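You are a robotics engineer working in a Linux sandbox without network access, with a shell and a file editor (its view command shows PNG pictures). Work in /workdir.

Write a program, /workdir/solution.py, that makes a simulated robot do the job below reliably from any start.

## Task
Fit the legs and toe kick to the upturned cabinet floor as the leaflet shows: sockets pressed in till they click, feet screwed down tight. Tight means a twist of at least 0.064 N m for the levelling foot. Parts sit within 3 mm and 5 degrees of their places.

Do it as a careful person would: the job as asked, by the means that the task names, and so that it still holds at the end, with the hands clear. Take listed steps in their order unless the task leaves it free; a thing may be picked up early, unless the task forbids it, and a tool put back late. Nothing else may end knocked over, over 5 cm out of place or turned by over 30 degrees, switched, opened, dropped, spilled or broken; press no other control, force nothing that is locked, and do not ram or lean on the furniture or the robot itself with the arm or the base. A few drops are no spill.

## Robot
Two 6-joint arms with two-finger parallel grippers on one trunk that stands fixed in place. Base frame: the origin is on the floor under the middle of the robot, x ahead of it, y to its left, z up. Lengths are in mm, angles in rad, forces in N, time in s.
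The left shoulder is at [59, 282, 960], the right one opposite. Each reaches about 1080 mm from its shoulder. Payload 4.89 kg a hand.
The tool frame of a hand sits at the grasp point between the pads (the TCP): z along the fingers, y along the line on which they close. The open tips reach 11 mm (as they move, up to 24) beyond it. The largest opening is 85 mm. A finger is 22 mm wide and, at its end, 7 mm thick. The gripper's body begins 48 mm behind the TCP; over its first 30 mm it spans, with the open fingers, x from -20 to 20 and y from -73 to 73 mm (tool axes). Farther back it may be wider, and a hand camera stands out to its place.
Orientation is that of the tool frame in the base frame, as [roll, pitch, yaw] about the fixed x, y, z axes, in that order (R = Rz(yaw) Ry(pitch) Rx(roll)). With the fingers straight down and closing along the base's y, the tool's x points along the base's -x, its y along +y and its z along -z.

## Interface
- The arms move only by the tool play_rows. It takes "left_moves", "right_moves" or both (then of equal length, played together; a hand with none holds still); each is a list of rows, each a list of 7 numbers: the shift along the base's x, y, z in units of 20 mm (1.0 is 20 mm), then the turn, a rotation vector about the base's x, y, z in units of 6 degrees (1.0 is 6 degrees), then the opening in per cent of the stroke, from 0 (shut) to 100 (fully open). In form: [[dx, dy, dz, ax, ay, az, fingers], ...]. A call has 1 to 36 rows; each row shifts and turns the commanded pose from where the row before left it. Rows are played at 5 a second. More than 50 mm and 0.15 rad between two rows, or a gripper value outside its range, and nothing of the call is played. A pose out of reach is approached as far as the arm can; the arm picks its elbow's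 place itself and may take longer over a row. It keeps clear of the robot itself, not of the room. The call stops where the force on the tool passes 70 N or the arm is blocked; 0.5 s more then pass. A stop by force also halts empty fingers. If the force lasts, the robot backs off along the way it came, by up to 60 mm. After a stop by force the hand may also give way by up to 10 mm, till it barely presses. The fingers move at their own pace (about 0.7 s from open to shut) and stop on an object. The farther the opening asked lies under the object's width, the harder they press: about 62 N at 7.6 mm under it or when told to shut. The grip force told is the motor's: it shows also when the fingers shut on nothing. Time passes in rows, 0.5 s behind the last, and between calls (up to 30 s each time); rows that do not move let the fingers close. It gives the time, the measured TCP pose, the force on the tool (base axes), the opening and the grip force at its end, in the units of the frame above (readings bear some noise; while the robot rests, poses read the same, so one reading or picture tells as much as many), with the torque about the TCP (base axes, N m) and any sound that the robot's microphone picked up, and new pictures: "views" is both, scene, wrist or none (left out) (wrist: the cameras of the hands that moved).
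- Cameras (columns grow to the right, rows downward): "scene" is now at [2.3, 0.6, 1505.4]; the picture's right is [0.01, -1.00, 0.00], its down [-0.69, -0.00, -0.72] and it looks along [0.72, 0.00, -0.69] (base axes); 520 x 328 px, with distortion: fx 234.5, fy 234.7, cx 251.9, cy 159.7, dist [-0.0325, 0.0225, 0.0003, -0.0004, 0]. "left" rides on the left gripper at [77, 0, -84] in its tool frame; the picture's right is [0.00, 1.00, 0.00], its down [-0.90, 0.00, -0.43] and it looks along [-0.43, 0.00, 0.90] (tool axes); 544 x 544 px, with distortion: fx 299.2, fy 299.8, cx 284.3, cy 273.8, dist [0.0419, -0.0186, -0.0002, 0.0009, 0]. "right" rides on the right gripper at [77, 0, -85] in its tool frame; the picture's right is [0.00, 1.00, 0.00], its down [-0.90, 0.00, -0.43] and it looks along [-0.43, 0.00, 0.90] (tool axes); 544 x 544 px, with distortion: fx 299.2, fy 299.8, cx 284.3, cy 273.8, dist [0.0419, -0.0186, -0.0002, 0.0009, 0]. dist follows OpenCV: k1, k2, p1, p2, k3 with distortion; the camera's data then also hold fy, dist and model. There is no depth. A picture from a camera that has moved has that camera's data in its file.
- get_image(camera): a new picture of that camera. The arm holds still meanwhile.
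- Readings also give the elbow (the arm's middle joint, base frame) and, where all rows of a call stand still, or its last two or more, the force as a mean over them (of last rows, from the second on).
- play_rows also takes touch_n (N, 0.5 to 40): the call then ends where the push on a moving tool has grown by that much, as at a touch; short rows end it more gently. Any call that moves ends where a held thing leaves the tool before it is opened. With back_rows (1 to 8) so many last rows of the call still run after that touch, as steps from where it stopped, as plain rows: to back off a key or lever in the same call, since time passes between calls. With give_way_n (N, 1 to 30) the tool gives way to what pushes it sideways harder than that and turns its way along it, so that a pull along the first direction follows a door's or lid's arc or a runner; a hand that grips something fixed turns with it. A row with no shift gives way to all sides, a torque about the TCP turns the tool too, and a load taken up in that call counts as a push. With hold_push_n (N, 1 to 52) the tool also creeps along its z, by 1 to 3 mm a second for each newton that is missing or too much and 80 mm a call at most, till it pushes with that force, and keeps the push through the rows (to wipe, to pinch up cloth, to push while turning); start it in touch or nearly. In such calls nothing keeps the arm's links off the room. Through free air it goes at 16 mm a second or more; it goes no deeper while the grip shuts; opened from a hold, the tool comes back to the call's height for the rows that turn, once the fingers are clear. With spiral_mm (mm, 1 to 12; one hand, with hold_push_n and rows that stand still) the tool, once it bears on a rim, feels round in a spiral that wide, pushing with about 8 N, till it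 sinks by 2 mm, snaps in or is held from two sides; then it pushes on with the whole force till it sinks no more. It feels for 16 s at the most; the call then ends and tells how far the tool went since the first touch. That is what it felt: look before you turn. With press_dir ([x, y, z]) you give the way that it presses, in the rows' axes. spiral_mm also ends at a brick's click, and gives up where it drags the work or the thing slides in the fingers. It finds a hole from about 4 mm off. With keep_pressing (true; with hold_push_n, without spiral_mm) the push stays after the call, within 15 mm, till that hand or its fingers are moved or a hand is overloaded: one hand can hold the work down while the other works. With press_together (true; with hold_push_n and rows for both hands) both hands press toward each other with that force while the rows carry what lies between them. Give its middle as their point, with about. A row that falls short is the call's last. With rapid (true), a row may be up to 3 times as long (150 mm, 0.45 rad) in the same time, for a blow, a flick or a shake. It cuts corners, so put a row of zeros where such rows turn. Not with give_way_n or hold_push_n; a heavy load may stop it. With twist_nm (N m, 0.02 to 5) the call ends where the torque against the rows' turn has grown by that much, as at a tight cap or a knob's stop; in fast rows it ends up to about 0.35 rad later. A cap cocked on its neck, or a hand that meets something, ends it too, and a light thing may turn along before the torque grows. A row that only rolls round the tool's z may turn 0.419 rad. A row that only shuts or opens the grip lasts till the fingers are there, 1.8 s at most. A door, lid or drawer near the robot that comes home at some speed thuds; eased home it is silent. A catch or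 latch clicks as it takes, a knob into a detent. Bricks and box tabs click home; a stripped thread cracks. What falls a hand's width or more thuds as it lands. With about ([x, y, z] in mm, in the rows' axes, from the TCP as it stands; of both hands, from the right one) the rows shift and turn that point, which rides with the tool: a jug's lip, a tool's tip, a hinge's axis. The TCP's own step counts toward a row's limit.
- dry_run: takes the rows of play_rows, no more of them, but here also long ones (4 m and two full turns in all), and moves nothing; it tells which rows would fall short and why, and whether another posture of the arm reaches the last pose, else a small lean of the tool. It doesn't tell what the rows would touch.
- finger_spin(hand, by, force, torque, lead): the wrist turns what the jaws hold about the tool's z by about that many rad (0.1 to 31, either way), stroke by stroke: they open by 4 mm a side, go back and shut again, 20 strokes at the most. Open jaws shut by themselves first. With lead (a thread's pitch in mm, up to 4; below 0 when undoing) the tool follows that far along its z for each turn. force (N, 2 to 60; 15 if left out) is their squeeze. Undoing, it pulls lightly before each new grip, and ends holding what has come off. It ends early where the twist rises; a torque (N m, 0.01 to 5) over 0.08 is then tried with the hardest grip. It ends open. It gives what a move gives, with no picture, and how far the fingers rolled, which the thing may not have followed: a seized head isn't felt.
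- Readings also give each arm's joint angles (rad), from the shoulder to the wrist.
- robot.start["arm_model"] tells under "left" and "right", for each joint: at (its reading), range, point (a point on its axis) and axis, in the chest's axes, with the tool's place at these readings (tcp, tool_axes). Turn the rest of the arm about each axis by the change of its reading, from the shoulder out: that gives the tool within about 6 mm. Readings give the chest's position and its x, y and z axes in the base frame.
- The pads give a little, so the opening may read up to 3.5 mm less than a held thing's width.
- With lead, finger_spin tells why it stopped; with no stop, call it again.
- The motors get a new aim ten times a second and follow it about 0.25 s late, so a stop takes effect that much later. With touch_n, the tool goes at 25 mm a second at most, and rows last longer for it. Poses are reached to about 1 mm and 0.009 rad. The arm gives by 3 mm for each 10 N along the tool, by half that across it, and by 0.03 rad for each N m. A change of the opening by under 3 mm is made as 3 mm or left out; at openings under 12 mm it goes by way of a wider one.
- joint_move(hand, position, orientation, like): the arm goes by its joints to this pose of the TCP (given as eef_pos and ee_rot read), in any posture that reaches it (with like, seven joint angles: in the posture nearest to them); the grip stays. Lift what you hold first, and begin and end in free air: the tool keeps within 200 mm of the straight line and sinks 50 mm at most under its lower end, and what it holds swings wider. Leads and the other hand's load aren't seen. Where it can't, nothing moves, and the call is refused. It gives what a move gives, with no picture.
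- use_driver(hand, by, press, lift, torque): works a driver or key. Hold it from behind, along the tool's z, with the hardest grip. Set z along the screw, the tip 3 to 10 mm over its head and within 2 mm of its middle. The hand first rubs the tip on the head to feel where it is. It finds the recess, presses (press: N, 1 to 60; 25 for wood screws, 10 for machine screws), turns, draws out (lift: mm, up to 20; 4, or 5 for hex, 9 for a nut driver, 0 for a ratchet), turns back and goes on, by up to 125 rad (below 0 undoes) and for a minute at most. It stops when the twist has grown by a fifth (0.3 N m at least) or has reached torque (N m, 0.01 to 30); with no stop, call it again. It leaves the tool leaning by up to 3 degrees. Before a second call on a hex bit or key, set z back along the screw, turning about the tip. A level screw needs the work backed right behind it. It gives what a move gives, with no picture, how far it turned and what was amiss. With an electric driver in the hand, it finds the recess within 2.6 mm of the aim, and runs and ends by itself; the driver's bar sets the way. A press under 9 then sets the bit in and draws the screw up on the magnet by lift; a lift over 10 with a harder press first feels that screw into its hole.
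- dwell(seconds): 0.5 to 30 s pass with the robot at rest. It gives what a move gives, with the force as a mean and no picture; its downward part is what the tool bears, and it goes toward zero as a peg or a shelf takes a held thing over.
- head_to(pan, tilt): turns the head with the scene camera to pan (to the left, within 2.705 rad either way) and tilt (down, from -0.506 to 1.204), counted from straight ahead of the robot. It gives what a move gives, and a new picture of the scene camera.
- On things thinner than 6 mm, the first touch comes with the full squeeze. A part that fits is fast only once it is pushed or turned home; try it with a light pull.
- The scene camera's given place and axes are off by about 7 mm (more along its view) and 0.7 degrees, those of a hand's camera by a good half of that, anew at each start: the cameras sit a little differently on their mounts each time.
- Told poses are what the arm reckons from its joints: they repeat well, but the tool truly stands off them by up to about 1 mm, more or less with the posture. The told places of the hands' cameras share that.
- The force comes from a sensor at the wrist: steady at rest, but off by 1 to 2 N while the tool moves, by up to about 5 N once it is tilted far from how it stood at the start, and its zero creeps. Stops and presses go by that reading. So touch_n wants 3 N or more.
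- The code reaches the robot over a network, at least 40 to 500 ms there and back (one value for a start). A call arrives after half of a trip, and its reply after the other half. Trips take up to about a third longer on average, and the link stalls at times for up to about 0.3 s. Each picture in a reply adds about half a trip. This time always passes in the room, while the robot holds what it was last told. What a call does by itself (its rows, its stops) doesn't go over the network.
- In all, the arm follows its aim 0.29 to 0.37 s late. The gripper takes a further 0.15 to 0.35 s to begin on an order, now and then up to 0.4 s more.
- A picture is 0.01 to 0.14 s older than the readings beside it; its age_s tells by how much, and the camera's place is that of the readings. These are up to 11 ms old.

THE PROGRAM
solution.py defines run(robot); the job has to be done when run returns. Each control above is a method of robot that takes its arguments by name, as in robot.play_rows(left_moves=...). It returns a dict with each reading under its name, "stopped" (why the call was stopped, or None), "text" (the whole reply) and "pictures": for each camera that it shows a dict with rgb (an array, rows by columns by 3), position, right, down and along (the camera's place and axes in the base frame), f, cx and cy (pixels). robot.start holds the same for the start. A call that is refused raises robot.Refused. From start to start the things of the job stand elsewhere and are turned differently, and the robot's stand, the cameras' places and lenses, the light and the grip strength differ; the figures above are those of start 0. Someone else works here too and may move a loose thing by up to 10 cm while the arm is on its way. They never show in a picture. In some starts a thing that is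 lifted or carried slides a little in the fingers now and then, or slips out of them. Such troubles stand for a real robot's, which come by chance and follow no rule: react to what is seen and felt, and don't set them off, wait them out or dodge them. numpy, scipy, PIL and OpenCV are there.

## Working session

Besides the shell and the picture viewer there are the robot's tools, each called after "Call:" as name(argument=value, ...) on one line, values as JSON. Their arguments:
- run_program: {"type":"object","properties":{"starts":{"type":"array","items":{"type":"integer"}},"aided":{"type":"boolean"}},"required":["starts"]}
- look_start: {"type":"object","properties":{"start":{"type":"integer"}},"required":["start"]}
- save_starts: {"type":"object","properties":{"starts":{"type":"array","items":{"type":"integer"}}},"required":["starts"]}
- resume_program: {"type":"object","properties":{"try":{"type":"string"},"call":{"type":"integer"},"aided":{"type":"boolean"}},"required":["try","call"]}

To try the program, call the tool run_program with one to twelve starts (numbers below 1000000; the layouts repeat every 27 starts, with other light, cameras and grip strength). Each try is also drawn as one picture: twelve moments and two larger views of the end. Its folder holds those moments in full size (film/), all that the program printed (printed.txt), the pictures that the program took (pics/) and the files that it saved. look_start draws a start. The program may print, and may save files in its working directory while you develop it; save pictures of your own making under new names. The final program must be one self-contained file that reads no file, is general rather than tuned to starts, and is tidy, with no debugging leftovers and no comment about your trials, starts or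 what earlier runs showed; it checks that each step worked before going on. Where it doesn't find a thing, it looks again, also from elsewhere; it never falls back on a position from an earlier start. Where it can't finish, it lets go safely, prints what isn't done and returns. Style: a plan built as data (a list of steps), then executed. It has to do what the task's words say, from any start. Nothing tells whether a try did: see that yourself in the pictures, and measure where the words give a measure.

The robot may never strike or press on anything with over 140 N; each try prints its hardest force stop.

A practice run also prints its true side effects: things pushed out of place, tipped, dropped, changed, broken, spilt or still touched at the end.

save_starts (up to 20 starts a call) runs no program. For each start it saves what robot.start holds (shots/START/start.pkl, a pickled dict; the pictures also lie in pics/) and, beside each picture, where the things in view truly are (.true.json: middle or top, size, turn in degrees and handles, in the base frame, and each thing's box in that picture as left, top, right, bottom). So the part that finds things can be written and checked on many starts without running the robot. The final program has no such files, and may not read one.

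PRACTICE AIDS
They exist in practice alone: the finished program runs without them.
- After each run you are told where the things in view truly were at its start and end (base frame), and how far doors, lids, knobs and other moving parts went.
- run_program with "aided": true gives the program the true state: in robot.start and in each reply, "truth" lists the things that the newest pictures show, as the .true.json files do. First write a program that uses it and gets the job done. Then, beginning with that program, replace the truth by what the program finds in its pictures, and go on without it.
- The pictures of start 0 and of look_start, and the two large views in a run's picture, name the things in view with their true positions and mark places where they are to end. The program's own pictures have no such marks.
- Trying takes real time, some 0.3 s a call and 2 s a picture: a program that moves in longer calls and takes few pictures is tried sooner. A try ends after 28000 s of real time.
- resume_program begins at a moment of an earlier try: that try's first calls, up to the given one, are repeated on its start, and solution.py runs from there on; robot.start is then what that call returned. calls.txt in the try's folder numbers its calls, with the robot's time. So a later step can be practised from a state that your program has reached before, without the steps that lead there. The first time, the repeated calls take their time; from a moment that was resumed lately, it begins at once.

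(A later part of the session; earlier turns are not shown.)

```bash
cd /workdir; cat src/20_vision.py src/25_search.py
```

```text
# ---------------------------------------------------------------- pictures

INDEPENDENT = 30    # the edge points of a thing in one picture err together, and count as no more than so many


class View:
    """A picture of a hand's camera."""

    def __init__(self, picture, arm):
        self.picture, self.arm = picture, arm
        axes = np.array([picture['right'], picture['down'], picture['along']]).T
        self.told = frame(Rotation.from_matrix(axes).as_matrix(), picture['position'])
        self.gripper = Thing(gripper(round(arm.width)), arm.pose)
        self.image = cv2.GaussianBlur(picture['rgb'].astype(np.float32), (0, 0), 0.7)
        self.mounted(arm.mount)

    def mounted(self, mount):
        self.pose = self.told @ mount
        self.eye = place_of(self.pose)
        return self

    def imagined(self, tool):
        """The same camera with the tool at another pose."""
        view = copy.copy(self)
        view.told = tool @ inverse(self.gripper.pose) @ self.told
        view.gripper = Thing(gripper(round(self.arm.width)), tool)
        return view.mounted(self.arm.mount)

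    def pixels(self, points):
        local = (points - self.eye) @ self.pose[:3, :3]
        x, y = np.moveaxis(np.clip(local[..., :2] / np.maximum(local[..., 2:], 1), -1.5, 1.5), -1, 0)
        lens, r2 = self.picture, x * x + y * y
        k1, k2, p1, p2 = lens['dist'][:4]
        gain = 1 + k1 * r2 + k2 * r2 * r2
        return np.stack([lens['f'] * (x * gain + 2 * p1 * x * y + p2 * (r2 + 2 * x * x)) + lens['cx'],
                         lens['fy'] * (y * gain + p1 * (r2 + 2 * y * y) + 2 * p2 * x * y) + lens['cy']], -1)

    def frames(self, pixels, margin=4):
        return ((pixels > margin) & (pixels < np.array(self.image.shape[1::-1]) - 1 - margin)).all(-1)

    @cached_property
    def warmth(self):
        """High for wood, low for the grey, black and white parts."""
        return cv2.GaussianBlur(np.log((self.image[..., 0] + 8) / (self.image[..., 2] + 8)), (0, 0), 0.8)

    @cached_property
    def grey(self):
        return self.warmth < self.arm.wood - 0.25

    @cached_property
    def cutout(self):
        """The grey things alone, without the edges inside them or those of the wood."""
        return (100 * np.clip((self.arm.wood - 0.15 - self.warmth) / 0.2, 0, 1)).astype(np.float32)

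    def lookup(self, image, points, outside=False):
        pixels = self.pixels(points)
        framed = self.frames(pixels)
        column, row = np.where(framed[:, None], pixels + 0.5, 0).astype(int).T
        return np.where(framed, image[row, column], outside)

    def sample(self, image, pixels, how=cv2.INTER_LINEAR):
        return cv2.remap(image, pixels.astype(np.float32), None, how)

    def silhouette(self, things, grow=0):
        mask = np.zeros(self.image.shape[:2], np.uint8)
        for thing in things:
            for solid in thing.kind.solids:
                corners = self.pixels(carried(thing.pose, solid.reshape(-1, 3)))
                cv2.fillConvexPoly(mask, cv2.convexHull(corners.round().astype(np.int32)), 1)
        return cv2.dilate(mask, np.ones((2 * grow + 1,) * 2, np.uint8)) > 0

    def shows(self, points, others):
        """Which points lie in the picture and behind none of some things."""
        free, rays = self.frames(self.pixels(points)), unit(points - self.eye)
        for other in (self.gripper, *others):
            index = np.flatnonzero(free & (length(np.cross(rays, other.middle - self.eye)) < other.kind.size))
            if len(index):
                local = carried(inverse(other.pose), np.vstack([self.eye, points[index]]))
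                free[index] = ~other.kind.mesh.hides(local[0], local[1:])
        return free

    def shown(self, thing, others=()):
        """Points, directions and weights of those edges of a thing that this picture can show."""
        points, tangents, weights = thing.kind.mesh.shown(carried(inverse(thing.pose), self.eye[None])[0])
        points, tangents = carried(thing.pose, points), tangents @ thing.pose[:3, :3].T
        free = self.shows(points, [other for other in others if other is not thing])
        return points[free], tangents[free], weights[free]

    def sight(self, point, others):
        """How well this view shows the surroundings of a point; 0 if they are mostly hidden."""
        share = self.shows(point + np.vstack([circle(25, -8, count=10), circle(20, 15, count=6)]), others).mean()
        return (share > 0.5) * share ** 3 * 200 / length(point - self.eye)

    def edges(self, points, tangents, reach, rough=False):
        """Searches across each predicted edge: pixels, normals, offsets of the edges found, their strengths."""
        pixels = self.pixels(points)
        along = unit(self.pixels(points + 0.1 * tangents) - pixels)
        normals = along[:, ::-1] * [-1, 1]
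        steps = np.arange(-reach - 1, reach + 1.01, 0.5)
        lines = pixels[:, None] + steps[:, None] * normals[:, None]
        image, how = (self.cutout, cv2.INTER_LINEAR) if rough else (self.image, cv2.INTER_CUBIC)
        profile = np.atleast_3d(sum(self.sample(image, lines + aside * along[:, None], how) for aside in (-1.5, 0, 1.5)) / 3)
        slope = length(profile[:, 2:] - profile[:, :-2])
        before, here, after, steps = slope[:, :-2], slope[:, 1:-1], slope[:, 2:], steps[2:-2]
        merit = ((here >= before) & (here > after)) * np.sqrt(here) * np.exp(-0.5 * (steps / (0.6 * reach)) ** 2)
        best = np.arange(len(points)), merit.argmax(1)
        curve = np.minimum(before[best] - 2 * here[best] + after[best], -1e-6)
        found = merit[best] > 0
        offsets = np.where(found, steps[best[1]] + 0.25 * (before[best] - after[best]) / curve, 0)
        return pixels, normals, offsets, found * np.clip((here[best] - 2) / 8, 0, 1)

    def leverage(self, points, normals):
        """How far each point's pixel moves along its normal when the point moves by 1 mm."""
        local = (points - self.eye) @ self.pose[:3, :3]
        inward = -(normals * local[:, :2]).sum(1) / local[:, 2]
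        return np.c_[normals, inward] @ self.pose[:3, :3].T * self.picture['f'] / local[:, 2:]

    def plan(self, image, grid):
        """An image of this view laid over a grid of points, and where it shows them."""
        pixels = self.pixels(grid)
        blind = self.sample(self.silhouette([self.gripper], 6).astype(np.uint8), pixels, cv2.INTER_NEAREST)
        return self.sample(image, pixels), self.frames(pixels) & (blind == 0)


def fitted(thing, views, slack, others=(), reaches=(5, 3, 2, 1.5, 1.5), axes=np.eye(3), rough=False, riders=()):
    """The pose at which the edges of a thing, and of the riders fixed to it, match the pictures.

    slack tells how far it may be off, along and about the given axes, through its middle. Blur makes a thing
    look a little smaller or larger, so its apparent size is fitted too and says little about its distance.
    """
    group = [Thing(member.kind, member.pose) for member in (thing, *riders)]
    others = [other for other in others if other not in (thing, *riders)] + group
    stiffness, moved = np.diag(1 / np.square([*slack, 0.5 / thing.kind.size])), np.zeros(7)
    for reach in reaches:
        middle = group[0].middle
        levers, offsets, strengths = [np.zeros((0, 7))], [np.zeros(0)], [np.zeros(0)]
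        for view, member in itertools.product(views, group):
            points, tangents, weights = view.shown(member, others)
            if len(points):
                _, normals, offset, strength = view.edges(points, tangents, reach, rough)
                lever = view.leverage(points, normals)
                levers.append(np.c_[lever @ axes, np.cross(points - middle, lever) @ axes, ((points - middle) * lever).sum(1)])
                offsets.append(offset)
                strength = strength * (weights == 1 if rough else weights)
                strengths.append(strength * min(1, INDEPENDENT / (strength.sum() + 1)))
        levers, offsets, strengths = map(np.concatenate, (levers, offsets, strengths))
        step = np.zeros(7)
        for scale in (reach, reach / 2, reach / 4, reach / 4):
            weighted = levers.T * strengths / (1 + ((offsets - levers @ step) / scale) ** 2)
            step = np.linalg.solve(weighted @ levers + stiffness, weighted @ offsets - stiffness @ moved)
        moved[:6] += step[:6]
        for member in group:
            member.pose = shift(axes @ step[:3]) @ turn(axes @ step[3:6], about=middle) @ member.pose
    return group[0].pose


def agreement(thing, views, others=()):
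    """The share of a thing's predicted edges that the pictures bear out, and how many there are."""
    borne = total = 0.0
    for view in views:
        points, tangents, weights = view.shown(thing, others)
        if len(points):
            _, _, offsets, strengths = view.edges(points, tangents, 2)
            borne += weights @ (np.minimum(2 * strengths, 1) * np.exp(-0.5 * (offsets / 0.9) ** 2))
            total += weights.sum()
    return borne / (total + 8), total


def level_grid(low, high, z):
    return np.stack(np.meshgrid(np.arange(low[0], high[0], 2.0), np.arange(low[1], high[1], 2.0), [z], indexing='ij'), -1)[:, :, 0]


def best_match(plan, grid, pattern, yaws):
    """The pose at which a pattern, a function of x and y in its own frame, matches a plan best."""
    cells = level_grid((-250, -250), (251, 251), 0)
    trials = []
    for yaw in yaws:
        match = cv2.filter2D(plan.astype(np.float32), -1, pattern((cells @ turn(Z, yaw)[:3, :3])[..., :2]).astype(np.float32),
                             borderType=cv2.BORDER_CONSTANT)
        trials.append((match.max(), yaw, np.unravel_index(match.argmax(), match.shape)))
    _, yaw, cell = max(trials)
    return shift(grid[cell]) @ turn(Z, yaw)


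def spot_panel(views):
    """Rough pose of the panel: a bright board with its pattern of dark holes."""
    def detail(image):
        return np.clip(cv2.GaussianBlur(image, (0, 0), 1) - cv2.GaussianBlur(image, (0, 0), 3), -0.04, 0.04)

    def pattern(cells):
        holes = np.min([length(cells - hole) for hole in PEG_HOLES], axis=0) < 5
        return detail(0.4 * (abs(cells) < (135, 150)).all(-1) - holes)

    grid, seen = level_grid((450, -450), (1150, 450), PANEL_TOP), 0
    for view in views:
        brightness, known = view.plan(np.log(view.image.sum(2) + 30), grid)
        seen += detail(brightness) * ndimage.binary_erosion(known, iterations=4)
    return best_match(seen, grid, pattern, np.arange(-36, 36.1, 1.5) * DEG)


def calibrated(views, panel):
    """How the camera sits on its mount and where the panel lies, from pictures of the panel."""
    def poses(values):
        return shift(values[:3]) @ turn(values[3:6]), shift([*values[6:8], 0]) @ panel @ turn(Z, values[8])

    def errors(values):
        mount, pose = poses(values)
        misses = [strengths * ((view.mounted(mount).pixels(carried(pose, points)) - found) * normals).sum(1)
                  for view, points, found, normals, strengths in matches]
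        return np.concatenate([*misses, values[:6] / np.repeat([4, 0.5 * DEG], 3)])

    values = np.zeros(9)
    for reach in (12, 10, 6, 4, 2, 2):
        mount, pose = poses(values)
        matches = []
        for view in views:
            points, tangents, _ = view.mounted(mount).shown(Thing(PANEL, pose))
            pixels, normals, offsets, strengths = view.edges(points, tangents, reach)
            matches.append((view, carried(inverse(pose), points), pixels + offsets[:, None] * normals, normals, strengths))
        values = least_squares(errors, values, loss='cauchy', f_scale=reach / 5, x_scale='jac', max_nfev=15).x
    errors(values)
    return poses(values)


# ---------------------------------------------------------------- finding things

FREE = np.repeat([6.0, 12 * DEG], 3)
STANDING = np.array([6, 6, 0.3, 0.05 * DEG, 0.05 * DEG, 5 * DEG])
CELL = 3.0
SURE = 0.52     # the share of its edges that a thing has to show to be recognised
THERE = 0.42    # and to count as still being there


def wood_level(views, panel):
    return np.median(np.concatenate([view.warmth[view.silhouette([panel]) & ~view.silhouette([view.gripper], 4)]
                                     for view in views]))


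def grey_votes(views, points, known):
    """In how many views each point looks grey with no known thing to account for it; 0 if any shows wood."""
    index, votes = np.arange(len(points)), np.zeros(len(points), int)
    for view in views:
        blind = view.silhouette([view.gripper, *known], 3)
        grey = ndimage.binary_fill_holes(view.grey & ~blind)
        verdict = view.lookup(np.where(blind, 0, 2 * grey.astype(int) - 1), points[index], 0)
        votes[index] = (votes[index] + verdict) * (verdict >= 0)
        index = index[verdict >= 0]
    return votes


def grey_lumps(views, low, high, known):
    """Clusters of such points in a region, the surest first."""
    ticks = [np.arange(a, b, CELL) for a, b in zip(low, high)]
    points = np.stack(np.meshgrid(*ticks, indexing='ij'), -1).reshape(-1, 3)
    votes = grey_votes(views, points, known)
    solid = ndimage.binary_opening(votes.reshape([len(tick) for tick in ticks]) >= 2, np.ones((2, 2, 1)))
    labels = ndimage.label(solid, np.ones((3, 3, 3)))[0].ravel()
    sizes = np.bincount(labels, (labels > 0) * votes)
    return [points[labels == label] for label in np.argsort(-sizes) if sizes[label] > 300]


@lru_cache(maxsize=None)
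def attitudes(kind):
    """Orientations that cover all the ways a part can lie."""
    rank = np.arange(200)
    height, around = 1 - 2 * rank / rank[-1], rank * math.pi * (3 - math.sqrt(5))
    tilts = turn(np.c_[np.cos(around), np.sin(around), 0 * rank], np.arccos(height))
    spins = np.arange(0, 360 / kind.symmetry, 15) if kind.symmetry in (1, 2) else np.zeros(1)
    return (tilts[:, None] @ turn(Z, spins * DEG)).reshape(-1, 4, 4)


def outline_matches(kind, lump, views, count):
    """The poses, with their errors, in which a part best fills the outlines of a lump."""
    ring = circle(1, 0, count=14)
    normals = [carried(swing(Z, unit(lump.mean(0) - view.eye)), ring) for view in views]
    bounds = np.concatenate([(lump[view.lookup(view.grey, lump)] @ some.T).max(0, initial=-1e4) for view, some in zip(views, normals)])
    normals = np.vstack(normals)
    poses = attitudes(kind).copy()
    corners = np.unique(kind.corners.round(2), axis=0).astype(np.float32)
    extents = (np.r_[normals, [-Z]] @ poses[:, :3, :3]).astype(np.float32).reshape(-1, 3)
    extents = np.concatenate([(part @ corners.T).max(1) for part in np.array_split(extents, 20)]).reshape(len(poses), -1)
    wanted = bounds - extents[:, :-1]
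    poses[:, :3, 3] = wanted @ np.linalg.pinv(normals).T
    lowest = poses[:, 2, 3] - extents[:, -1]
    errors = abs(wanted - place_of(poses) @ normals.T).mean(1) + 0.2 * np.maximum(TABLE_TOP - lowest, 0)
    errors += 0.6 * np.minimum(angle_between(axis_of(poses), Z) / (40 * DEG), 1)
    order = np.argsort(errors)
    matches = []
    for index in np.r_[order[poses[order, 2, 2] > 0.999][:1], order[:150]]:
        if len(matches) < count and not any(alike(kind, poses[index], pose, 20 * DEG) for _, pose in matches):
            matches.append((errors[index], poses[index]))
    return matches


def twins(kind, pose, count=None):
    """The poses in which a thing looks the same, or so many spins of it."""
    count = count or kind.symmetry or 12
    return pose @ turn(Z, np.arange(count) * 2 * math.pi / count)


def alike(kind, a, b, within):
    return length(turn_between(twins(kind, a), b)).min() < within


def best_views(views, point, others, count=3):
    """A few views that show a point's surroundings well, and from different sides."""
    merits = {view: merit for view in views if (merit := view.sight(point, others))}
    chosen = []
    while merits and len(chosen) < count:
        chosen.append(max(merits, key=merits.get))
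        del merits[chosen[-1]]
        for view in merits:
            merits[view] *= min(1.0, 0.2 + angle_between(view.eye - point, chosen[-1].eye - point) / (40 * DEG))
    return chosen


def settled(kind, pose, views, others, slack=FREE, axes=np.eye(3), rough=(9, 6, 4), fine=(4, 3, 2, 1.5)):
    """A roughly placed thing fitted to the pictures: first by its outline against the wood, then by all its edges."""
    thing = Thing(kind, pose)
    thing.pose = fitted(thing, views, slack, others, rough, axes, rough=True)
    thing.pose = fitted(thing, views, slack, others, fine, axes)
    thing.merit = agreement(thing, views, others)[0]
    return thing


def likeliest(things):
    """The best of some fits; where the pictures leave it open, a part stands on its base."""
    return max(things, key=lambda thing: thing.merit + 0.06 * (thing.pose[2, 2] > 0.99))


def polished(thing, views, others):
    """A part fitted anew, also from the poses that are easily mistaken for its own."""
    kind, pose = thing.kind, thing.pose
    upright = shift(thing.middle) @ swing(axis_of(pose), Z) @ shift(-thing.middle) @ pose
    best = likeliest(settled(kind, guess, views, others) for guess in (pose, pose @ turn(X, math.pi, kind.middle), upright))
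    spins = {SOCKET: (90,), LEG: (20, 40), CLIP: (-30, 30)}.get(kind, ())
    return likeliest([best, *(settled(kind, best.pose @ turn(Z, spin * DEG), views, others) for spin in spins)])


def identify(lump, kinds, views, others):
    """The part that explains a lump best, if the views show it at all."""
    views = best_views(views, lump.mean(0), others, 4)
    if len(views) < 2:
        return None
    matches = [(error, kind, pose) for kind in kinds for error, pose in outline_matches(kind, lump, views, 6)]
    matches.sort(key=lambda match: match[0])
    return polished(likeliest(settled(kind, pose, views, others) for _, kind, pose in matches[:12]), views, others)


def gauged(load, view, others):
    """A held part fitted to a picture. It can slide and turn between the pads, but is believed to only on good evidence."""
    closing, grasp = view.gripper.pose[:3, 1], place_of(view.gripper.pose)
    across = unit(np.cross(closing, axis_of(load.pose)))
    axes = np.c_[across, closing, np.cross(across, closing)]
    spin = 0.4 if load.kind is BOARD else 8

    def best_of(poses, slide, tilt):
        slack = [slide / 2, 1, slide, 0.5 * DEG, tilt * DEG, spin * DEG]
        return max((settled(load.kind, pose, [view], others, slack, axes, (), (6, 4, 3, 2, 1.5)) for pose in poses),
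                   key=lambda thing: thing.merit)

    def moved(slides, tilts):
        return [shift(axes @ [x, 0, z]) @ turn(closing, tilt * DEG, grasp) @ load.pose for x, z in slides for tilt in tilts]

    def spins(pose):
        return pose @ turn(Z, np.arange(-30, 30, 10) * DEG) if load.kind is LEG else [pose]

    slides = [(0, 0), (0, -3), (0, -6), (0, -10), (0, 3), (-3, 0), (3, 0), (-7, 0), (7, 0)]
    fits = [best_of([load.pose], 1, 0.4), best_of(moved(slides, [0]), 3, 0.4)]
    if fits[-1].merit < 0.7:
        fits.append(best_of(moved(slides[:3], (-25, -16, -8, -3, 3, 8, 16, 25)), 3, 4))
    fits = [best_of(spins(fit.pose), 0.5, 0.3) for fit in fits]
    return fits[np.argmax([fit.merit - 0.04 * rank for rank, fit in enumerate(fits)])]


def spot_board(views, low, high, others):
    """The toe kick, standing on its long edge: its top shows as a long grey strip."""
    def pattern(cells):
        return 1.5 * (abs(cells) < (8, 150)).all(-1) - 0.5 * (abs(cells) < (20, 165)).all(-1)

    grid = level_grid(low, high, MAT_TOP + 101)
    seen = np.minimum(grey_votes(views, grid.reshape(-1, 3), others), 2).reshape(grid.shape[:2])
    foot = shift(-101 * Z) @ best_match(seen, grid, pattern, np.arange(0, 180, 2) * DEG)
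    guesses = [fitted(Thing(BOARD, foot @ turn(Z, facing)), views, STANDING, others, (10, 8, 5, 3)) for facing in (0, math.pi)]
    return likeliest(settled(BOARD, guess, views, others, rough=()) for guess in guesses)


def spot_leaflet(views, panel):
    """The leaflet on its slanting stand behind the panel: its lower edge shows as a long grey bar."""
    def pattern(cells):
        return 2.0 * (abs(cells - (12, 0)) < (12, 210)).all(-1) - (abs(cells - (4, 0)) < (20, 250)).all(-1)

    grid = level_grid(place_of(panel) + (140, -400, 0), place_of(panel) + (300, 400, 0), TABLE_TOP + 5)
    greys, known = np.array([view.plan(view.grey.astype(np.float32), grid) for view in views]).swapaxes(0, 1)
    edge = best_match(((2 * greys - 1) * known).sum(0) / (known.sum(0) + 1), grid, pattern, [yaw_of(panel)])
    leaflet = Thing(LEAFLET, edge @ turn(Y, 30 * DEG))
    return Thing(LEAFLET, fitted(leaflet, views, [3, 8, 0.5, 0.1 * DEG, 0.3 * DEG, 0.3 * DEG], (), (10, 8, 5, 3)))
```

```bash
cd /workdir; cat src/30_arm.py src/40_plan.py
```

```text
# ---------------------------------------------------------------- arms

SHOULDER = np.array([60.0, 420.0, 960.0])
UPPER_ARM, FOREARM, WRIST_OFFSET, WRIST_LINK, HAND_LENGTH = 425.0, 392.0, 133.3, 100.0, 242.0
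ROLL_LIMIT = 170 * DEG
DOWN = np.diag([-1.0, 1.0, -1.0])
OPEN = 85.0
TURN_STEP, ROLL_STEP = 0.14, 0.4     # the most that a row turns the tool, and rolls it about its own axis


@dataclass
class Posture:
    """How an arm stands to hold its tool at a pose."""
    spare: np.ndarray       # reach left over
    roll: np.ndarray        # angle of the last joint
    bend: np.ndarray        # how far the tool points out of the arm's plane
    joints: np.ndarray      # points along the wrist and the forearm's end

    def possible(self, spare=12.0, roll=ROLL_LIMIT):
        return (self.spare > spare) & (self.spare < 480) & (abs(self.roll) < roll) & (self.bend < 62 * DEG)


class Arm:
    def __init__(self, robot, name):
        self.robot, self.name = robot, name
        self.side = 1 if name == 'left' else -1
        self.base = SHOULDER * [1, self.side, 1]
        self.opening = OPEN
        self.mount = np.eye(4)      # how the camera truly sits, against its told place
        self.wood = 0.0             # the warmth of wood in its pictures
        self.view = None            # its newest picture
        self.held = None            # the part in the hand, in the tool's frame
        self.heard = ''             # the sounds since this was last cleared
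        self.unloaded = np.zeros(3)     # what the force read when the hand last touched nothing
        self.read(robot.start)

    def read(self, reply):
        axes = Rotation.from_euler('xyz', reply[self.name + '_ee_rot']).as_matrix()
        self.pose = frame(axes, reply[self.name + '_eef_pos'])
        self.force = np.array(reply[self.name + '_force'], float)
        self.torque = np.array(reply[self.name + '_torque'], float)
        self.width = reply[self.name + '_grip_width']
        self.stopped = reply['stopped'] or ''
        self.heard += reply.get('heard') or ''
        if self.name in (reply.get('pictures') or {}):
            self.view = View(reply['pictures'][self.name], self)

    def load(self, tool=None):
        """The part in the hand as it stands in the room."""
        return Thing(self.held.kind, (self.pose if tool is None else tool) @ self.held.pose)

    def gripping(self):
        return self.width > self.opening + 3

    def posture(self, pose):
        along = axis_of(pose)
        wrist = place_of(pose) - HAND_LENGTH * along
        out = wrist - self.base
        aside = np.arcsin(np.minimum(WRIST_OFFSET / length(out[..., :2]), 1))
        heading = np.arctan2(out[..., 1], out[..., 0]) + self.side * aside
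        across = np.stack([-np.sin(heading), np.cos(heading), np.zeros_like(heading)], -1)
        link = unit(np.cross(along, across))
        bent = wrist - WRIST_LINK * link
        forearm_end = bent + self.side * WRIST_OFFSET * across
        return Posture(
            spare=UPPER_ARM + FOREARM - length(forearm_end - self.base),
            roll=np.arctan2((link * pose[..., :3, 1]).sum(-1), -(link * pose[..., :3, 0]).sum(-1)),
            bend=abs(math.pi / 2 - angle_between(along, across)),
            joints=np.stack([wrist, (wrist + bent) / 2, bent, (bent + forearm_end) / 2, forearm_end], -2))

    def between(self, a, b, parts):
        """Poses these parts of the way from a to b, with the last joint turning within its range."""
        tilt = turn_between(np.eye(4), swing(axis_of(a), axis_of(b)))
        poses = frame((turn(tilt, parts) @ a)[:, :3, :3], place_of(a) + np.outer(parts, place_of(b - a)))
        rolls = np.interp(parts, [0, 1], [self.posture(a).roll, self.posture(b).roll])
        return poses @ turn(Z, rolls - self.posture(poses).roll)

    def line(self, a, b, step=46.0, turn_step=TURN_STEP):
        """One pose a row from a to b, starting and ending at half speed."""
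        probe = self.between(a, b, np.linspace(0, 1, 9))
        turning = 8 * length(turn_between(probe[:-1], probe[1:])).max()
        steps = np.ones(math.ceil(max(length(place_of(b - a)) / step, turning / turn_step)) + 1)
        steps[[0, -1]] = 0.5
        return self.between(a, b, np.cumsum(steps) / steps.sum())

    def through(self, poses, step=46.0):
        stops = [self.pose, *poses]
        return np.concatenate([self.line(a, b, step) for a, b in zip(stops, stops[1:])])

    def play(self, path=(), opening=None, rest=0, look=False, **options):
        """Plays a path and then some rows at rest, with one opening or one a row; tells whether it ran to its end."""
        poses = np.array([self.pose, *path])
        poses = np.concatenate([poses, poses[-1:].repeat(rest + 3 * look, 0)])
        openings = np.broadcast_to(np.clip(self.opening if opening is None else opening, 0, OPEN), len(poses) - 1)
        self.opening = openings[-1]
        rows = np.c_[np.diff(place_of(poses), axis=0) / 20, turn_between(poses[:-1], poses[1:]) / (6 * DEG), 100 * openings / OPEN]
        for first in range(0, len(rows), 36):
            views = {'views': 'wrist'} if look and first + 36 >= len(rows) else {}
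            self.read(self.robot.play_rows(**{self.name + '_moves': rows[first:first + 36].tolist()}, **options, **views))
            if self.stopped:
                break
        return not self.stopped

    def relax(self):
        """Rises out of a downward push until the force on the tool is again about what it was in free air."""
        for _ in range(5):
            push = self.force[2] - self.unloaded[2]
            if push < 4:
                break
            self.play([shift(0.44 * push * Z) @ self.pose], rest=1)

    def at(self, pose, within=4.0):
        return length(place_of(pose - self.pose)) < within and length(turn_between(pose, self.pose)) < 3 * DEG

    def pointing_down(self, point, yaw=0.0, spare=25.0):
        """Pose with the fingers down at a point, leaning outward only as far as the reach demands."""
        outward = unit((point - self.base) * [1, 1, 0])
        leans = turn(np.cross(outward, Z), np.arange(0, 50, 3) * DEG)
        poses = frame((leans @ turn(Z, yaw))[:, :3, :3] @ DOWN, point)
        return poses[np.argmax(np.r_[self.posture(poses).spare[:-1] > spare, True])]

    def parking(self):
        return frame(DOWN, [440, self.side * 600, 1010])


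# ---------------------------------------------------------------- grips

PLAY = 12.0         # how much wider than a part the fingers open
SQUEEZE = 9.0       # how far under its width they are told to close
STANDOFF = 70.0     # how far back along the fingers the hand stands before and after a grip


@dataclass
class Hold:
    """Two opposite faces by which a part can be gripped, in the part's frame."""
    width: float
    point: tuple            # midway between the faces
    depth: float            # how far the finger tips pass that point
    floor: float            # the tips stay above this
    azimuths: range         # of the closing line, in degrees from y
    leans: range            # of the fingers about that line, in degrees from straight down
    cost: float = 0.0

    def tool(self, azimuth, lean):
        x, y, z = self.point
        z = max(z, self.floor + self.depth * math.cos(lean) + 11 * abs(math.sin(lean)))
        return shift([x, y, z]) @ turn(Z, azimuth) @ turn(Y, lean) @ frame(DOWN) @ shift((self.depth - finger_tip(self.width)) * Z)


ALL_ROUND, ENDWAYS, SIDEWAYS = range(0, 360, 20), range(90, 360, 180), range(0, 360, 180)
FROM_ABOVE, FROM_BELOW = range(-120, 121, 10), range(120, 241, 10)
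HOLDS = {
    SOCKET: [Hold(36, (0, 0, 17), 10, 7.5, range(0, 360, 60), FROM_ABOVE),
             Hold(41.6, (0, 0, 17), 10, 7.5, range(30, 360, 60), FROM_ABOVE, 0.8),
             Hold(48, (0, 0, 2.5), 8, -99, ENDWAYS, FROM_BELOW), Hold(60, (0, 0, 2.5), 8, -99, SIDEWAYS, FROM_BELOW)],
    LEG: [Hold(32, (0, 0, 46), 8, 25, ALL_ROUND, FROM_ABOVE),
          Hold(32, (0, 0, 28), 6, -99, SIDEWAYS, range(80, 281, 10), 0.3),
          Hold(25.5, (0, 0, 7), 5, -99, SIDEWAYS, range(80, 281, 10), 2.0)],
    CLIP: [Hold(42, (0, 0, 7), 5, 2.8, range(0, 360, 15), FROM_ABOVE),
           Hold(42, (0, 0, 7), 5, -99, range(0, 360, 15), FROM_BELOW),
           Hold(56.4, (-7.1, 0, 7), 5, 2.8, ENDWAYS, FROM_ABOVE, 1.0),
           Hold(22.2, (-33, 0, 15), 6, 4, SIDEWAYS, FROM_ABOVE, 1.5)],
    FOOT: [Hold(49.5, (0, 0, 32), 10, 8, ALL_ROUND, FROM_ABOVE), Hold(38, (0, 0, 13), 8, -99, ALL_ROUND, FROM_BELOW)],
    BOARD: [Hold(15.6, (0, 0, 80), 17, 0, ENDWAYS, range(-40, 41, 10))],
}
TILTS_AT_REST = {SOCKET: (0, 98, -98), LEG: (0, -90), CLIP: (0, -90), FOOT: (0, -77), BOARD: (0,)}
ROUND_GRIPPED = (LEG, FOOT)


def gaps(points, radii, things, most=30.0):
    """Distance of each ball from the nearest of some things, up to a most; below zero where they meet."""
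    shape, radii = points.shape[:-1], np.broadcast_to(radii, points.shape[:-1]).ravel()
    points, nearest = points.reshape(-1, 3), np.full(radii.shape, most)
    for thing in things:
        local, blocks = carried(inverse(thing.pose), points), np.array(thing.kind.blocks)
        low, high = (blocks[:, :3] - blocks[:, 3:6]).min(0), (blocks[:, :3] + blocks[:, 3:6]).max(0)
        index = np.flatnonzero(np.maximum(low - local, local - high).max(1, initial=-np.inf) < radii + most)
        for *shape_, corner in blocks if len(index) else ():
            out = abs(local[index] - shape_[:3]) - shape_[3:]
            side = out[:, :2] + corner
            side = np.hypot(*np.maximum(side, 0).T) + np.minimum(np.maximum(*side.T), 0) - corner
            gap = np.hypot(np.maximum(side, 0), np.maximum(out[:, 2], 0)) + np.minimum(np.maximum(side, out[:, 2]), 0)
            nearest[index] = np.minimum(nearest[index], gap - radii[index])
    return nearest.reshape(shape)


def clearance(arm, tools, width, things, held=None):
    """How near the hand, the wrist and a held part come to some things at each tool pose."""
    balls, joints = hand_balls(round(min(width, OPEN))), arm.posture(tools).joints
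    if held:
        balls = np.vstack([balls, np.pad(carried(held.pose, held.kind.cloud), ((0, 0), (0, 1)))])
    points = np.concatenate([carried(tools, balls[:, :3]), joints], -2)
    return gaps(points, np.r_[balls[:, 3], np.full(joints.shape[-2], 60)], things).min(-1)


def backed(tool, by=STANDOFF):
    return tool @ shift(-by * Z)


@lru_cache(maxsize=None)
def grips_of(kind):
    """Tool poses in a part's frame, widths and costs of all the ways to grip it."""
    found = []
    for hold in HOLDS[kind]:
        tools = np.array([hold.tool(azimuth * DEG, lean * DEG) for azimuth in hold.azimuths for lean in hold.leans])
        room = np.inf
        for extra, back in ((5, 0), (PLAY, 0), (PLAY, 12), (PLAY, 25)):
            balls = hand_balls(round(hold.width + extra))
            room = np.minimum(room, gaps(carried(backed(tools, back), balls[:, :3]), balls[:, 3], [Thing(kind, np.eye(4))]).min(1))
        found += [(tool, hold.width, hold.cost) for tool in tools[room > 0]]
    return tuple(map(np.array, zip(*found)))


def gripping_frame(part):
    """A part's pose; for one that is round to the fingers and lies tilted, spun so that its y is level."""
    if part.kind in ROUND_GRIPPED and abs(part.pose[2, 2]) < 0.995:
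        return part.pose @ turn(Z, math.atan2(part.pose[2, 1], part.pose[2, 0]))
    return part.pose


def stance(arm, tools, widths, things, rise=35.0):
    """The cost of gripping or letting go at each tool pose, with room to come in and to lift; inf if there is none."""
    posture, lean = arm.posture(tools), angle_between(axis_of(tools), -Z)
    cost = ((lean / (30 * DEG)) ** 2 + 15 / np.maximum(posture.spare, 1)
            + 0.6 * (posture.roll / (150 * DEG)) ** 2 + 0.3 * (posture.bend / (40 * DEG)) ** 2)
    possible = (posture.possible() & (lean < 64 * DEG)
                & arm.posture(shift(rise * Z) @ tools).possible() & arm.posture(backed(tools)).possible())
    cost[~possible] = np.inf
    for width, (extra, back) in itertools.product(np.unique(widths), ((PLAY, 0), (0, 0), (PLAY, 20), (PLAY, 45), (PLAY, STANDOFF))):
        index = np.isfinite(cost) & (widths == width)
        room = clearance(arm, backed(tools[index], back), width + extra, things)
        cost[index] += np.where(room > 1, 1.5 / np.maximum(room, 1), np.inf)
    return cost


# ---------------------------------------------------------------- what is where

@dataclass(frozen=True)
class Seat:
    """Where and how a kind of part goes in, over its station on the panel."""
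    height: float           # of the part's origin when it is in
    entry: float            # how much higher it starts to go in
    rim: float              # height of the opening that takes it
    entered: float = 3.0    # it is home when it bears no more than this too high; a socket has to snap
    push: float = 10.0      # the force that helps it in
    support: Kind = None    # the part that has this opening


SEATS = {SOCKET: Seat(0, 17, 0, push=50), LEG: Seat(10.5, 27, 30, 4, support=SOCKET), CLIP: Seat(30, 73, 95, 4, support=LEG),
         FOOT: Seat(89, 15, 95, support=LEG), BOARD: Seat(0, 84, 64)}
PLACES = {**STATIONS, 'front': (-64, 0)}
SPARE_SPOTS = [(-90, 0), (-95, 80), (-95, -80), (30, 0)]
FOOT_SCREWED = 80.0             # the height of a foot that is screwed down
LEAD = 3 / (2 * math.pi)        # how far it sinks for each radian


class Bench:
    """The things on the table. A part that is in a hand is not among them."""

    def __init__(self):
        self.panel = None
        self.fixtures = []
        self.loose = []
        self.fitted = {}        # (kind, place): thing
        self.unexplained = []   # points where something lies that was not recognised

    def things(self, *but):
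        return [thing for thing in (self.panel, *self.fixtures, *self.loose, *self.fitted.values()) if thing and thing not in but]

    def greys(self):
        return [thing for thing in self.things() if thing.kind not in (PANEL, TABLE)]

    def local(self, pose):
        return inverse(self.panel.pose) @ pose

    def on_panel(self, part):
        return (abs(self.local(shift(part.middle))[:2, 3]) < (150, 165)).all()

    def move_panel(self, pose):
        move = pose @ inverse(self.panel.pose)
        for thing in (self.panel, *self.fitted.values()):
            thing.pose = move @ thing.pose

    def track(self, views, held=()):
        """Follows the panel, which is loose on its mat, and what is fitted to it; tells whether the pictures agree."""
        self.move_panel(shift([*self.panel.pose[:2, 3], PANEL_TOP]) @ turn(Z, yaw_of(self.panel.pose)))
        sockets, others = [thing for thing in self.fitted.values() if thing.kind is SOCKET], [*self.things(), *held]
        self.move_panel(fitted(self.panel, views, [4, 4, 0.5, 0.1 * DEG, 0.1 * DEG, 2 * DEG], others,
                               (10, 7, 4, 2.5, 1.5), riders=sockets))
        merit, edges = agreement(self.panel, views, others)
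        return merit > THERE or edges < 25

    def take_stock(self, views, low, high):
        """Brings the loose parts up to date with some pictures, and looks for more in a region."""
        for part in list(self.loose):
            if seen := best_views(views, part.middle, self.things(part)):
                again = settled(part.kind, part.pose, seen, self.things(part), rough=())
                if again.merit < SURE or length(again.middle - part.middle) > 8:
                    self.loose.remove(part)
        if not any(thing.kind is BOARD for thing in self.things()):
            board = spot_board(views, low, high, self.greys())
            self.loose += [board] * int(board.merit > SURE)
        for lump in grey_lumps(views, [*low[:2], TABLE_TOP + 3], [*high[:2], TABLE_TOP + 120], self.greys()):
            lump = lump[grey_votes(views, lump, self.greys()) >= 2]
            if len(lump) > 250 and lump[:, 2].min() < PANEL_TOP + 25:
                part = identify(lump, (SOCKET, LEG, CLIP, FOOT), views, self.things())
                if part and part.merit > SURE:
                    self.loose.append(part)
                else:
                    self.unexplained.append(lump.mean(0))

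    def rests(self, kind, but=None):
        """Poses in the panel's frame in which a part can be put down there for the time being."""
        others = [thing for thing in self.things(but) if thing.kind not in (PANEL, TABLE)]
        spots = np.c_[SPARE_SPOTS, np.full(len(SPARE_SPOTS), 15)]
        spot = spots[gaps(carried(self.panel.pose, spots), 0, others, 70.0).argmax()]
        poses = []
        for tilt, yaw in itertools.product(TILTS_AT_REST[kind], range(0, 360, 30)):
            pose = turn(Z, yaw * DEG) @ turn(Y, tilt * DEG) @ shift(-kind.middle)
            pose = shift([*spot[:2], -carried(pose, kind.corners)[:, 2].min()]) @ pose
            if gaps(carried(self.panel.pose @ pose, kind.cloud), 0, others).min() > 8:
                poses.append(pose)
        return np.reshape(poses, (-1, 4, 4))


def seat_of(kind, place):
    return shift([*PLACES[place], SEATS[kind].height])


# ---------------------------------------------------------------- planning

REGRIP_COST = 3.0
MARGIN = 18.0


@dataclass
class Transfer:
    """One carry of a part: to its seat, or to a rest from which it can be gripped better."""
    cost: float
    arm: Arm
    part: Thing
    tool: np.ndarray
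    width: float
    rest: np.ndarray = None


def plan_transfer(arms, bench, parts, seat):
    """The first carry on the cheapest way to bring one of some parts to a seat."""
    kind = parts[0].kind
    grips, widths, grip_costs = grips_of(kind)
    others = bench.things(*parts) if len(parts) == 1 else bench.things()

    def costs(arm, poses, things, **options):
        return stance(arm, poses[..., None, :, :] @ grips, widths, things, **options)

    def first_carry(onward, rests=None):
        transfers = []
        for (arm, part), start in starts.items():
            totals = start + onward[arm]
            rest, grip = np.unravel_index(totals.argmin(), totals.shape)
            transfers.append(Transfer(totals.min(), arm, part, gripping_frame(part) @ grips[grip], widths[grip],
                                      None if rests is None else rests[rest]))
        return min(transfers, key=lambda transfer: transfer.cost)

    starts = {(arm, part): costs(arm, gripping_frame(part), bench.things(part)) + grip_costs + 6 * max(0.65 - part.merit, 0)
              for arm in arms for part in parts}
    goals = twins(kind, bench.panel.pose @ seat)[:, None] @ turn(Z, np.array([-25, 0, 25] if kind is LEG else [0]) * DEG)
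    ends = {arm: costs(arm, goals, others, rise=SEATS[kind].entry).mean(1).min(0, keepdims=True) for arm in arms}
    direct, rests = first_carry(ends), bench.rests(kind, parts[0])
    if direct.cost < REGRIP_COST + 3 or not len(rests):
        return direct
    stops = {arm: costs(arm, bench.panel.pose @ rests, others) for arm in arms}
    onward = ends
    for _ in range(3):
        remaining = np.min([(stops[arm] + grip_costs + onward[arm]).min(1) for arm in arms], 0)
        by_rest = {arm: stops[arm] + REGRIP_COST + remaining[:, None] for arm in arms}
        onward = {arm: np.minimum(ends[arm], by_rest[arm].min(0)) for arm in arms}
    return min(direct, first_carry(by_rest, rests), key=lambda transfer: transfer.cost)


def route(arm, goal, width, bench):
    """The shortest of some ways to a pose that keeps clear of everything."""
    def over(pose, level, back):
        return shift(max(level - pose[2, 3], 0) * Z + back * unit((arm.base - place_of(pose)) * [1, 1, 0])) @ pose

    things, ends = bench.things(), np.array([arm.pose, goal])
    needed = min(MARGIN, clearance(arm, ends, width, things, arm.held).min() - 1.5)
    line = np.linspace(*place_of(ends)[:, :2], 12)
    tops = [carried(part.pose, part.kind.corners)[:, 2].max() for part in bench.loose
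            if part.kind is not BOARD and length(line - part.middle[:2]).min() < 150]
    below = carried(arm.held.pose, arm.held.kind.corners) if arm.held else np.array([24 * Z])
    cruise = max(tops, default=0) + 12 + (ends[:, 2, 3] - carried(ends, below)[..., 2].min(1)).max()
    ways = [[goal]] if length(line[0] - line[-1]) < 110 or cruise < ends[:, 2, 3].min() else []
    ways += [[over(arm.pose, level, first), over(goal, level, second), goal]
             for level in np.arange(max(cruise, ends[:, 2, 3].min()), 1100, 25)
             for first, second in ((0, 0), (0, 60), (60, 0), (60, 60), (140, 140))]
    for stops in ways:
        probe = arm.through(stops, step=14)
        if arm.posture(probe).possible(spare=4).all() and clearance(arm, probe, width, things, arm.held).min() > needed:
            return arm.through(stops)
    raise Setback(f'the {arm.name} hand has no clear way')


def vantage(arm, tool, point, bench, but=None):
    """A pose near a tool pose from which the camera sees a point past the fingers and what they hold."""
    offsets = np.array(list(itertools.product((-60, -30, 0, 30, 60), (-60, -30, 0, 30, 60), (15, 45, 80))))
    poses, things = shift(offsets) @ tool, bench.things(but)
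    usable = arm.posture(poses).possible() & (clearance(arm, poses, arm.width, bench.things(), arm.held) > 12)
    if not usable.any():
        raise Setback(f'the {arm.name} hand has no room to look')
    merits = []
    for pose, offset in zip(poses[usable], offsets[usable]):
        view = arm.view.imagined(pose)
        steepness = unit(view.eye - point)[2]
        merits.append(view.sight(point, things + ([arm.load(pose)] if arm.held else [])) * steepness - length(offset) / 2000)
    return poses[usable][np.argmax(merits)]


@dataclass
class Strokes:
    """A way to turn a foot: the tool swings about the foot's axis, clockwise from the first angle to the last."""
    arm: Arm
    grip: np.ndarray        # the tool's pose from the foot's origin at angle 0
    first: float
    last: float
    entry: float            # the angle at which the hand comes and leaves
    step: float             # the most that a row may turn


def plan_strokes(arms, foot, things):
    """The strokes with which a foot is screwed down soonest."""
    hold, angles = HOLDS[FOOT][0], np.arange(0, 720, 5) * DEG
    plans = []
    for arm, lean in itertools.product(arms, np.arange(-35, 36, 5) * DEG):
        grip = hold.tool(0, lean)
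        tools = shift(place_of(foot.pose)) @ turn(Z, angles) @ grip
        free = (arm.posture(tools).possible(spare=15, roll=ROLL_LIMIT - 8 * DEG)
                & (clearance(arm, tools, hold.width + PLAY + 4, things) > 6))
        entries = stance(arm, tools, np.full(len(tools), hold.width), things, 0)
        step = ROLL_STEP if lean == 0 else TURN_STEP
        for run, in ndimage.find_objects(ndimage.label(free)[0]):
            span, entry = np.ptp(angles[run]), np.argmin(entries[run] - 0.5 * angles[run])
            if span > 0.5 and np.isfinite(entries[run][entry]):
                strokes = Strokes(arm, grip, angles[run][-1], angles[run][0], angles[run][entry], step)
                plans.append((0.4 / step + 3 / span + 2 * abs(lean) + length(foot.middle - arm.base) / 1000, strokes))
    if not plans:
        raise Setback('no hand has room to turn the foot')
    return min(plans, key=lambda plan: plan[0])[1]
```

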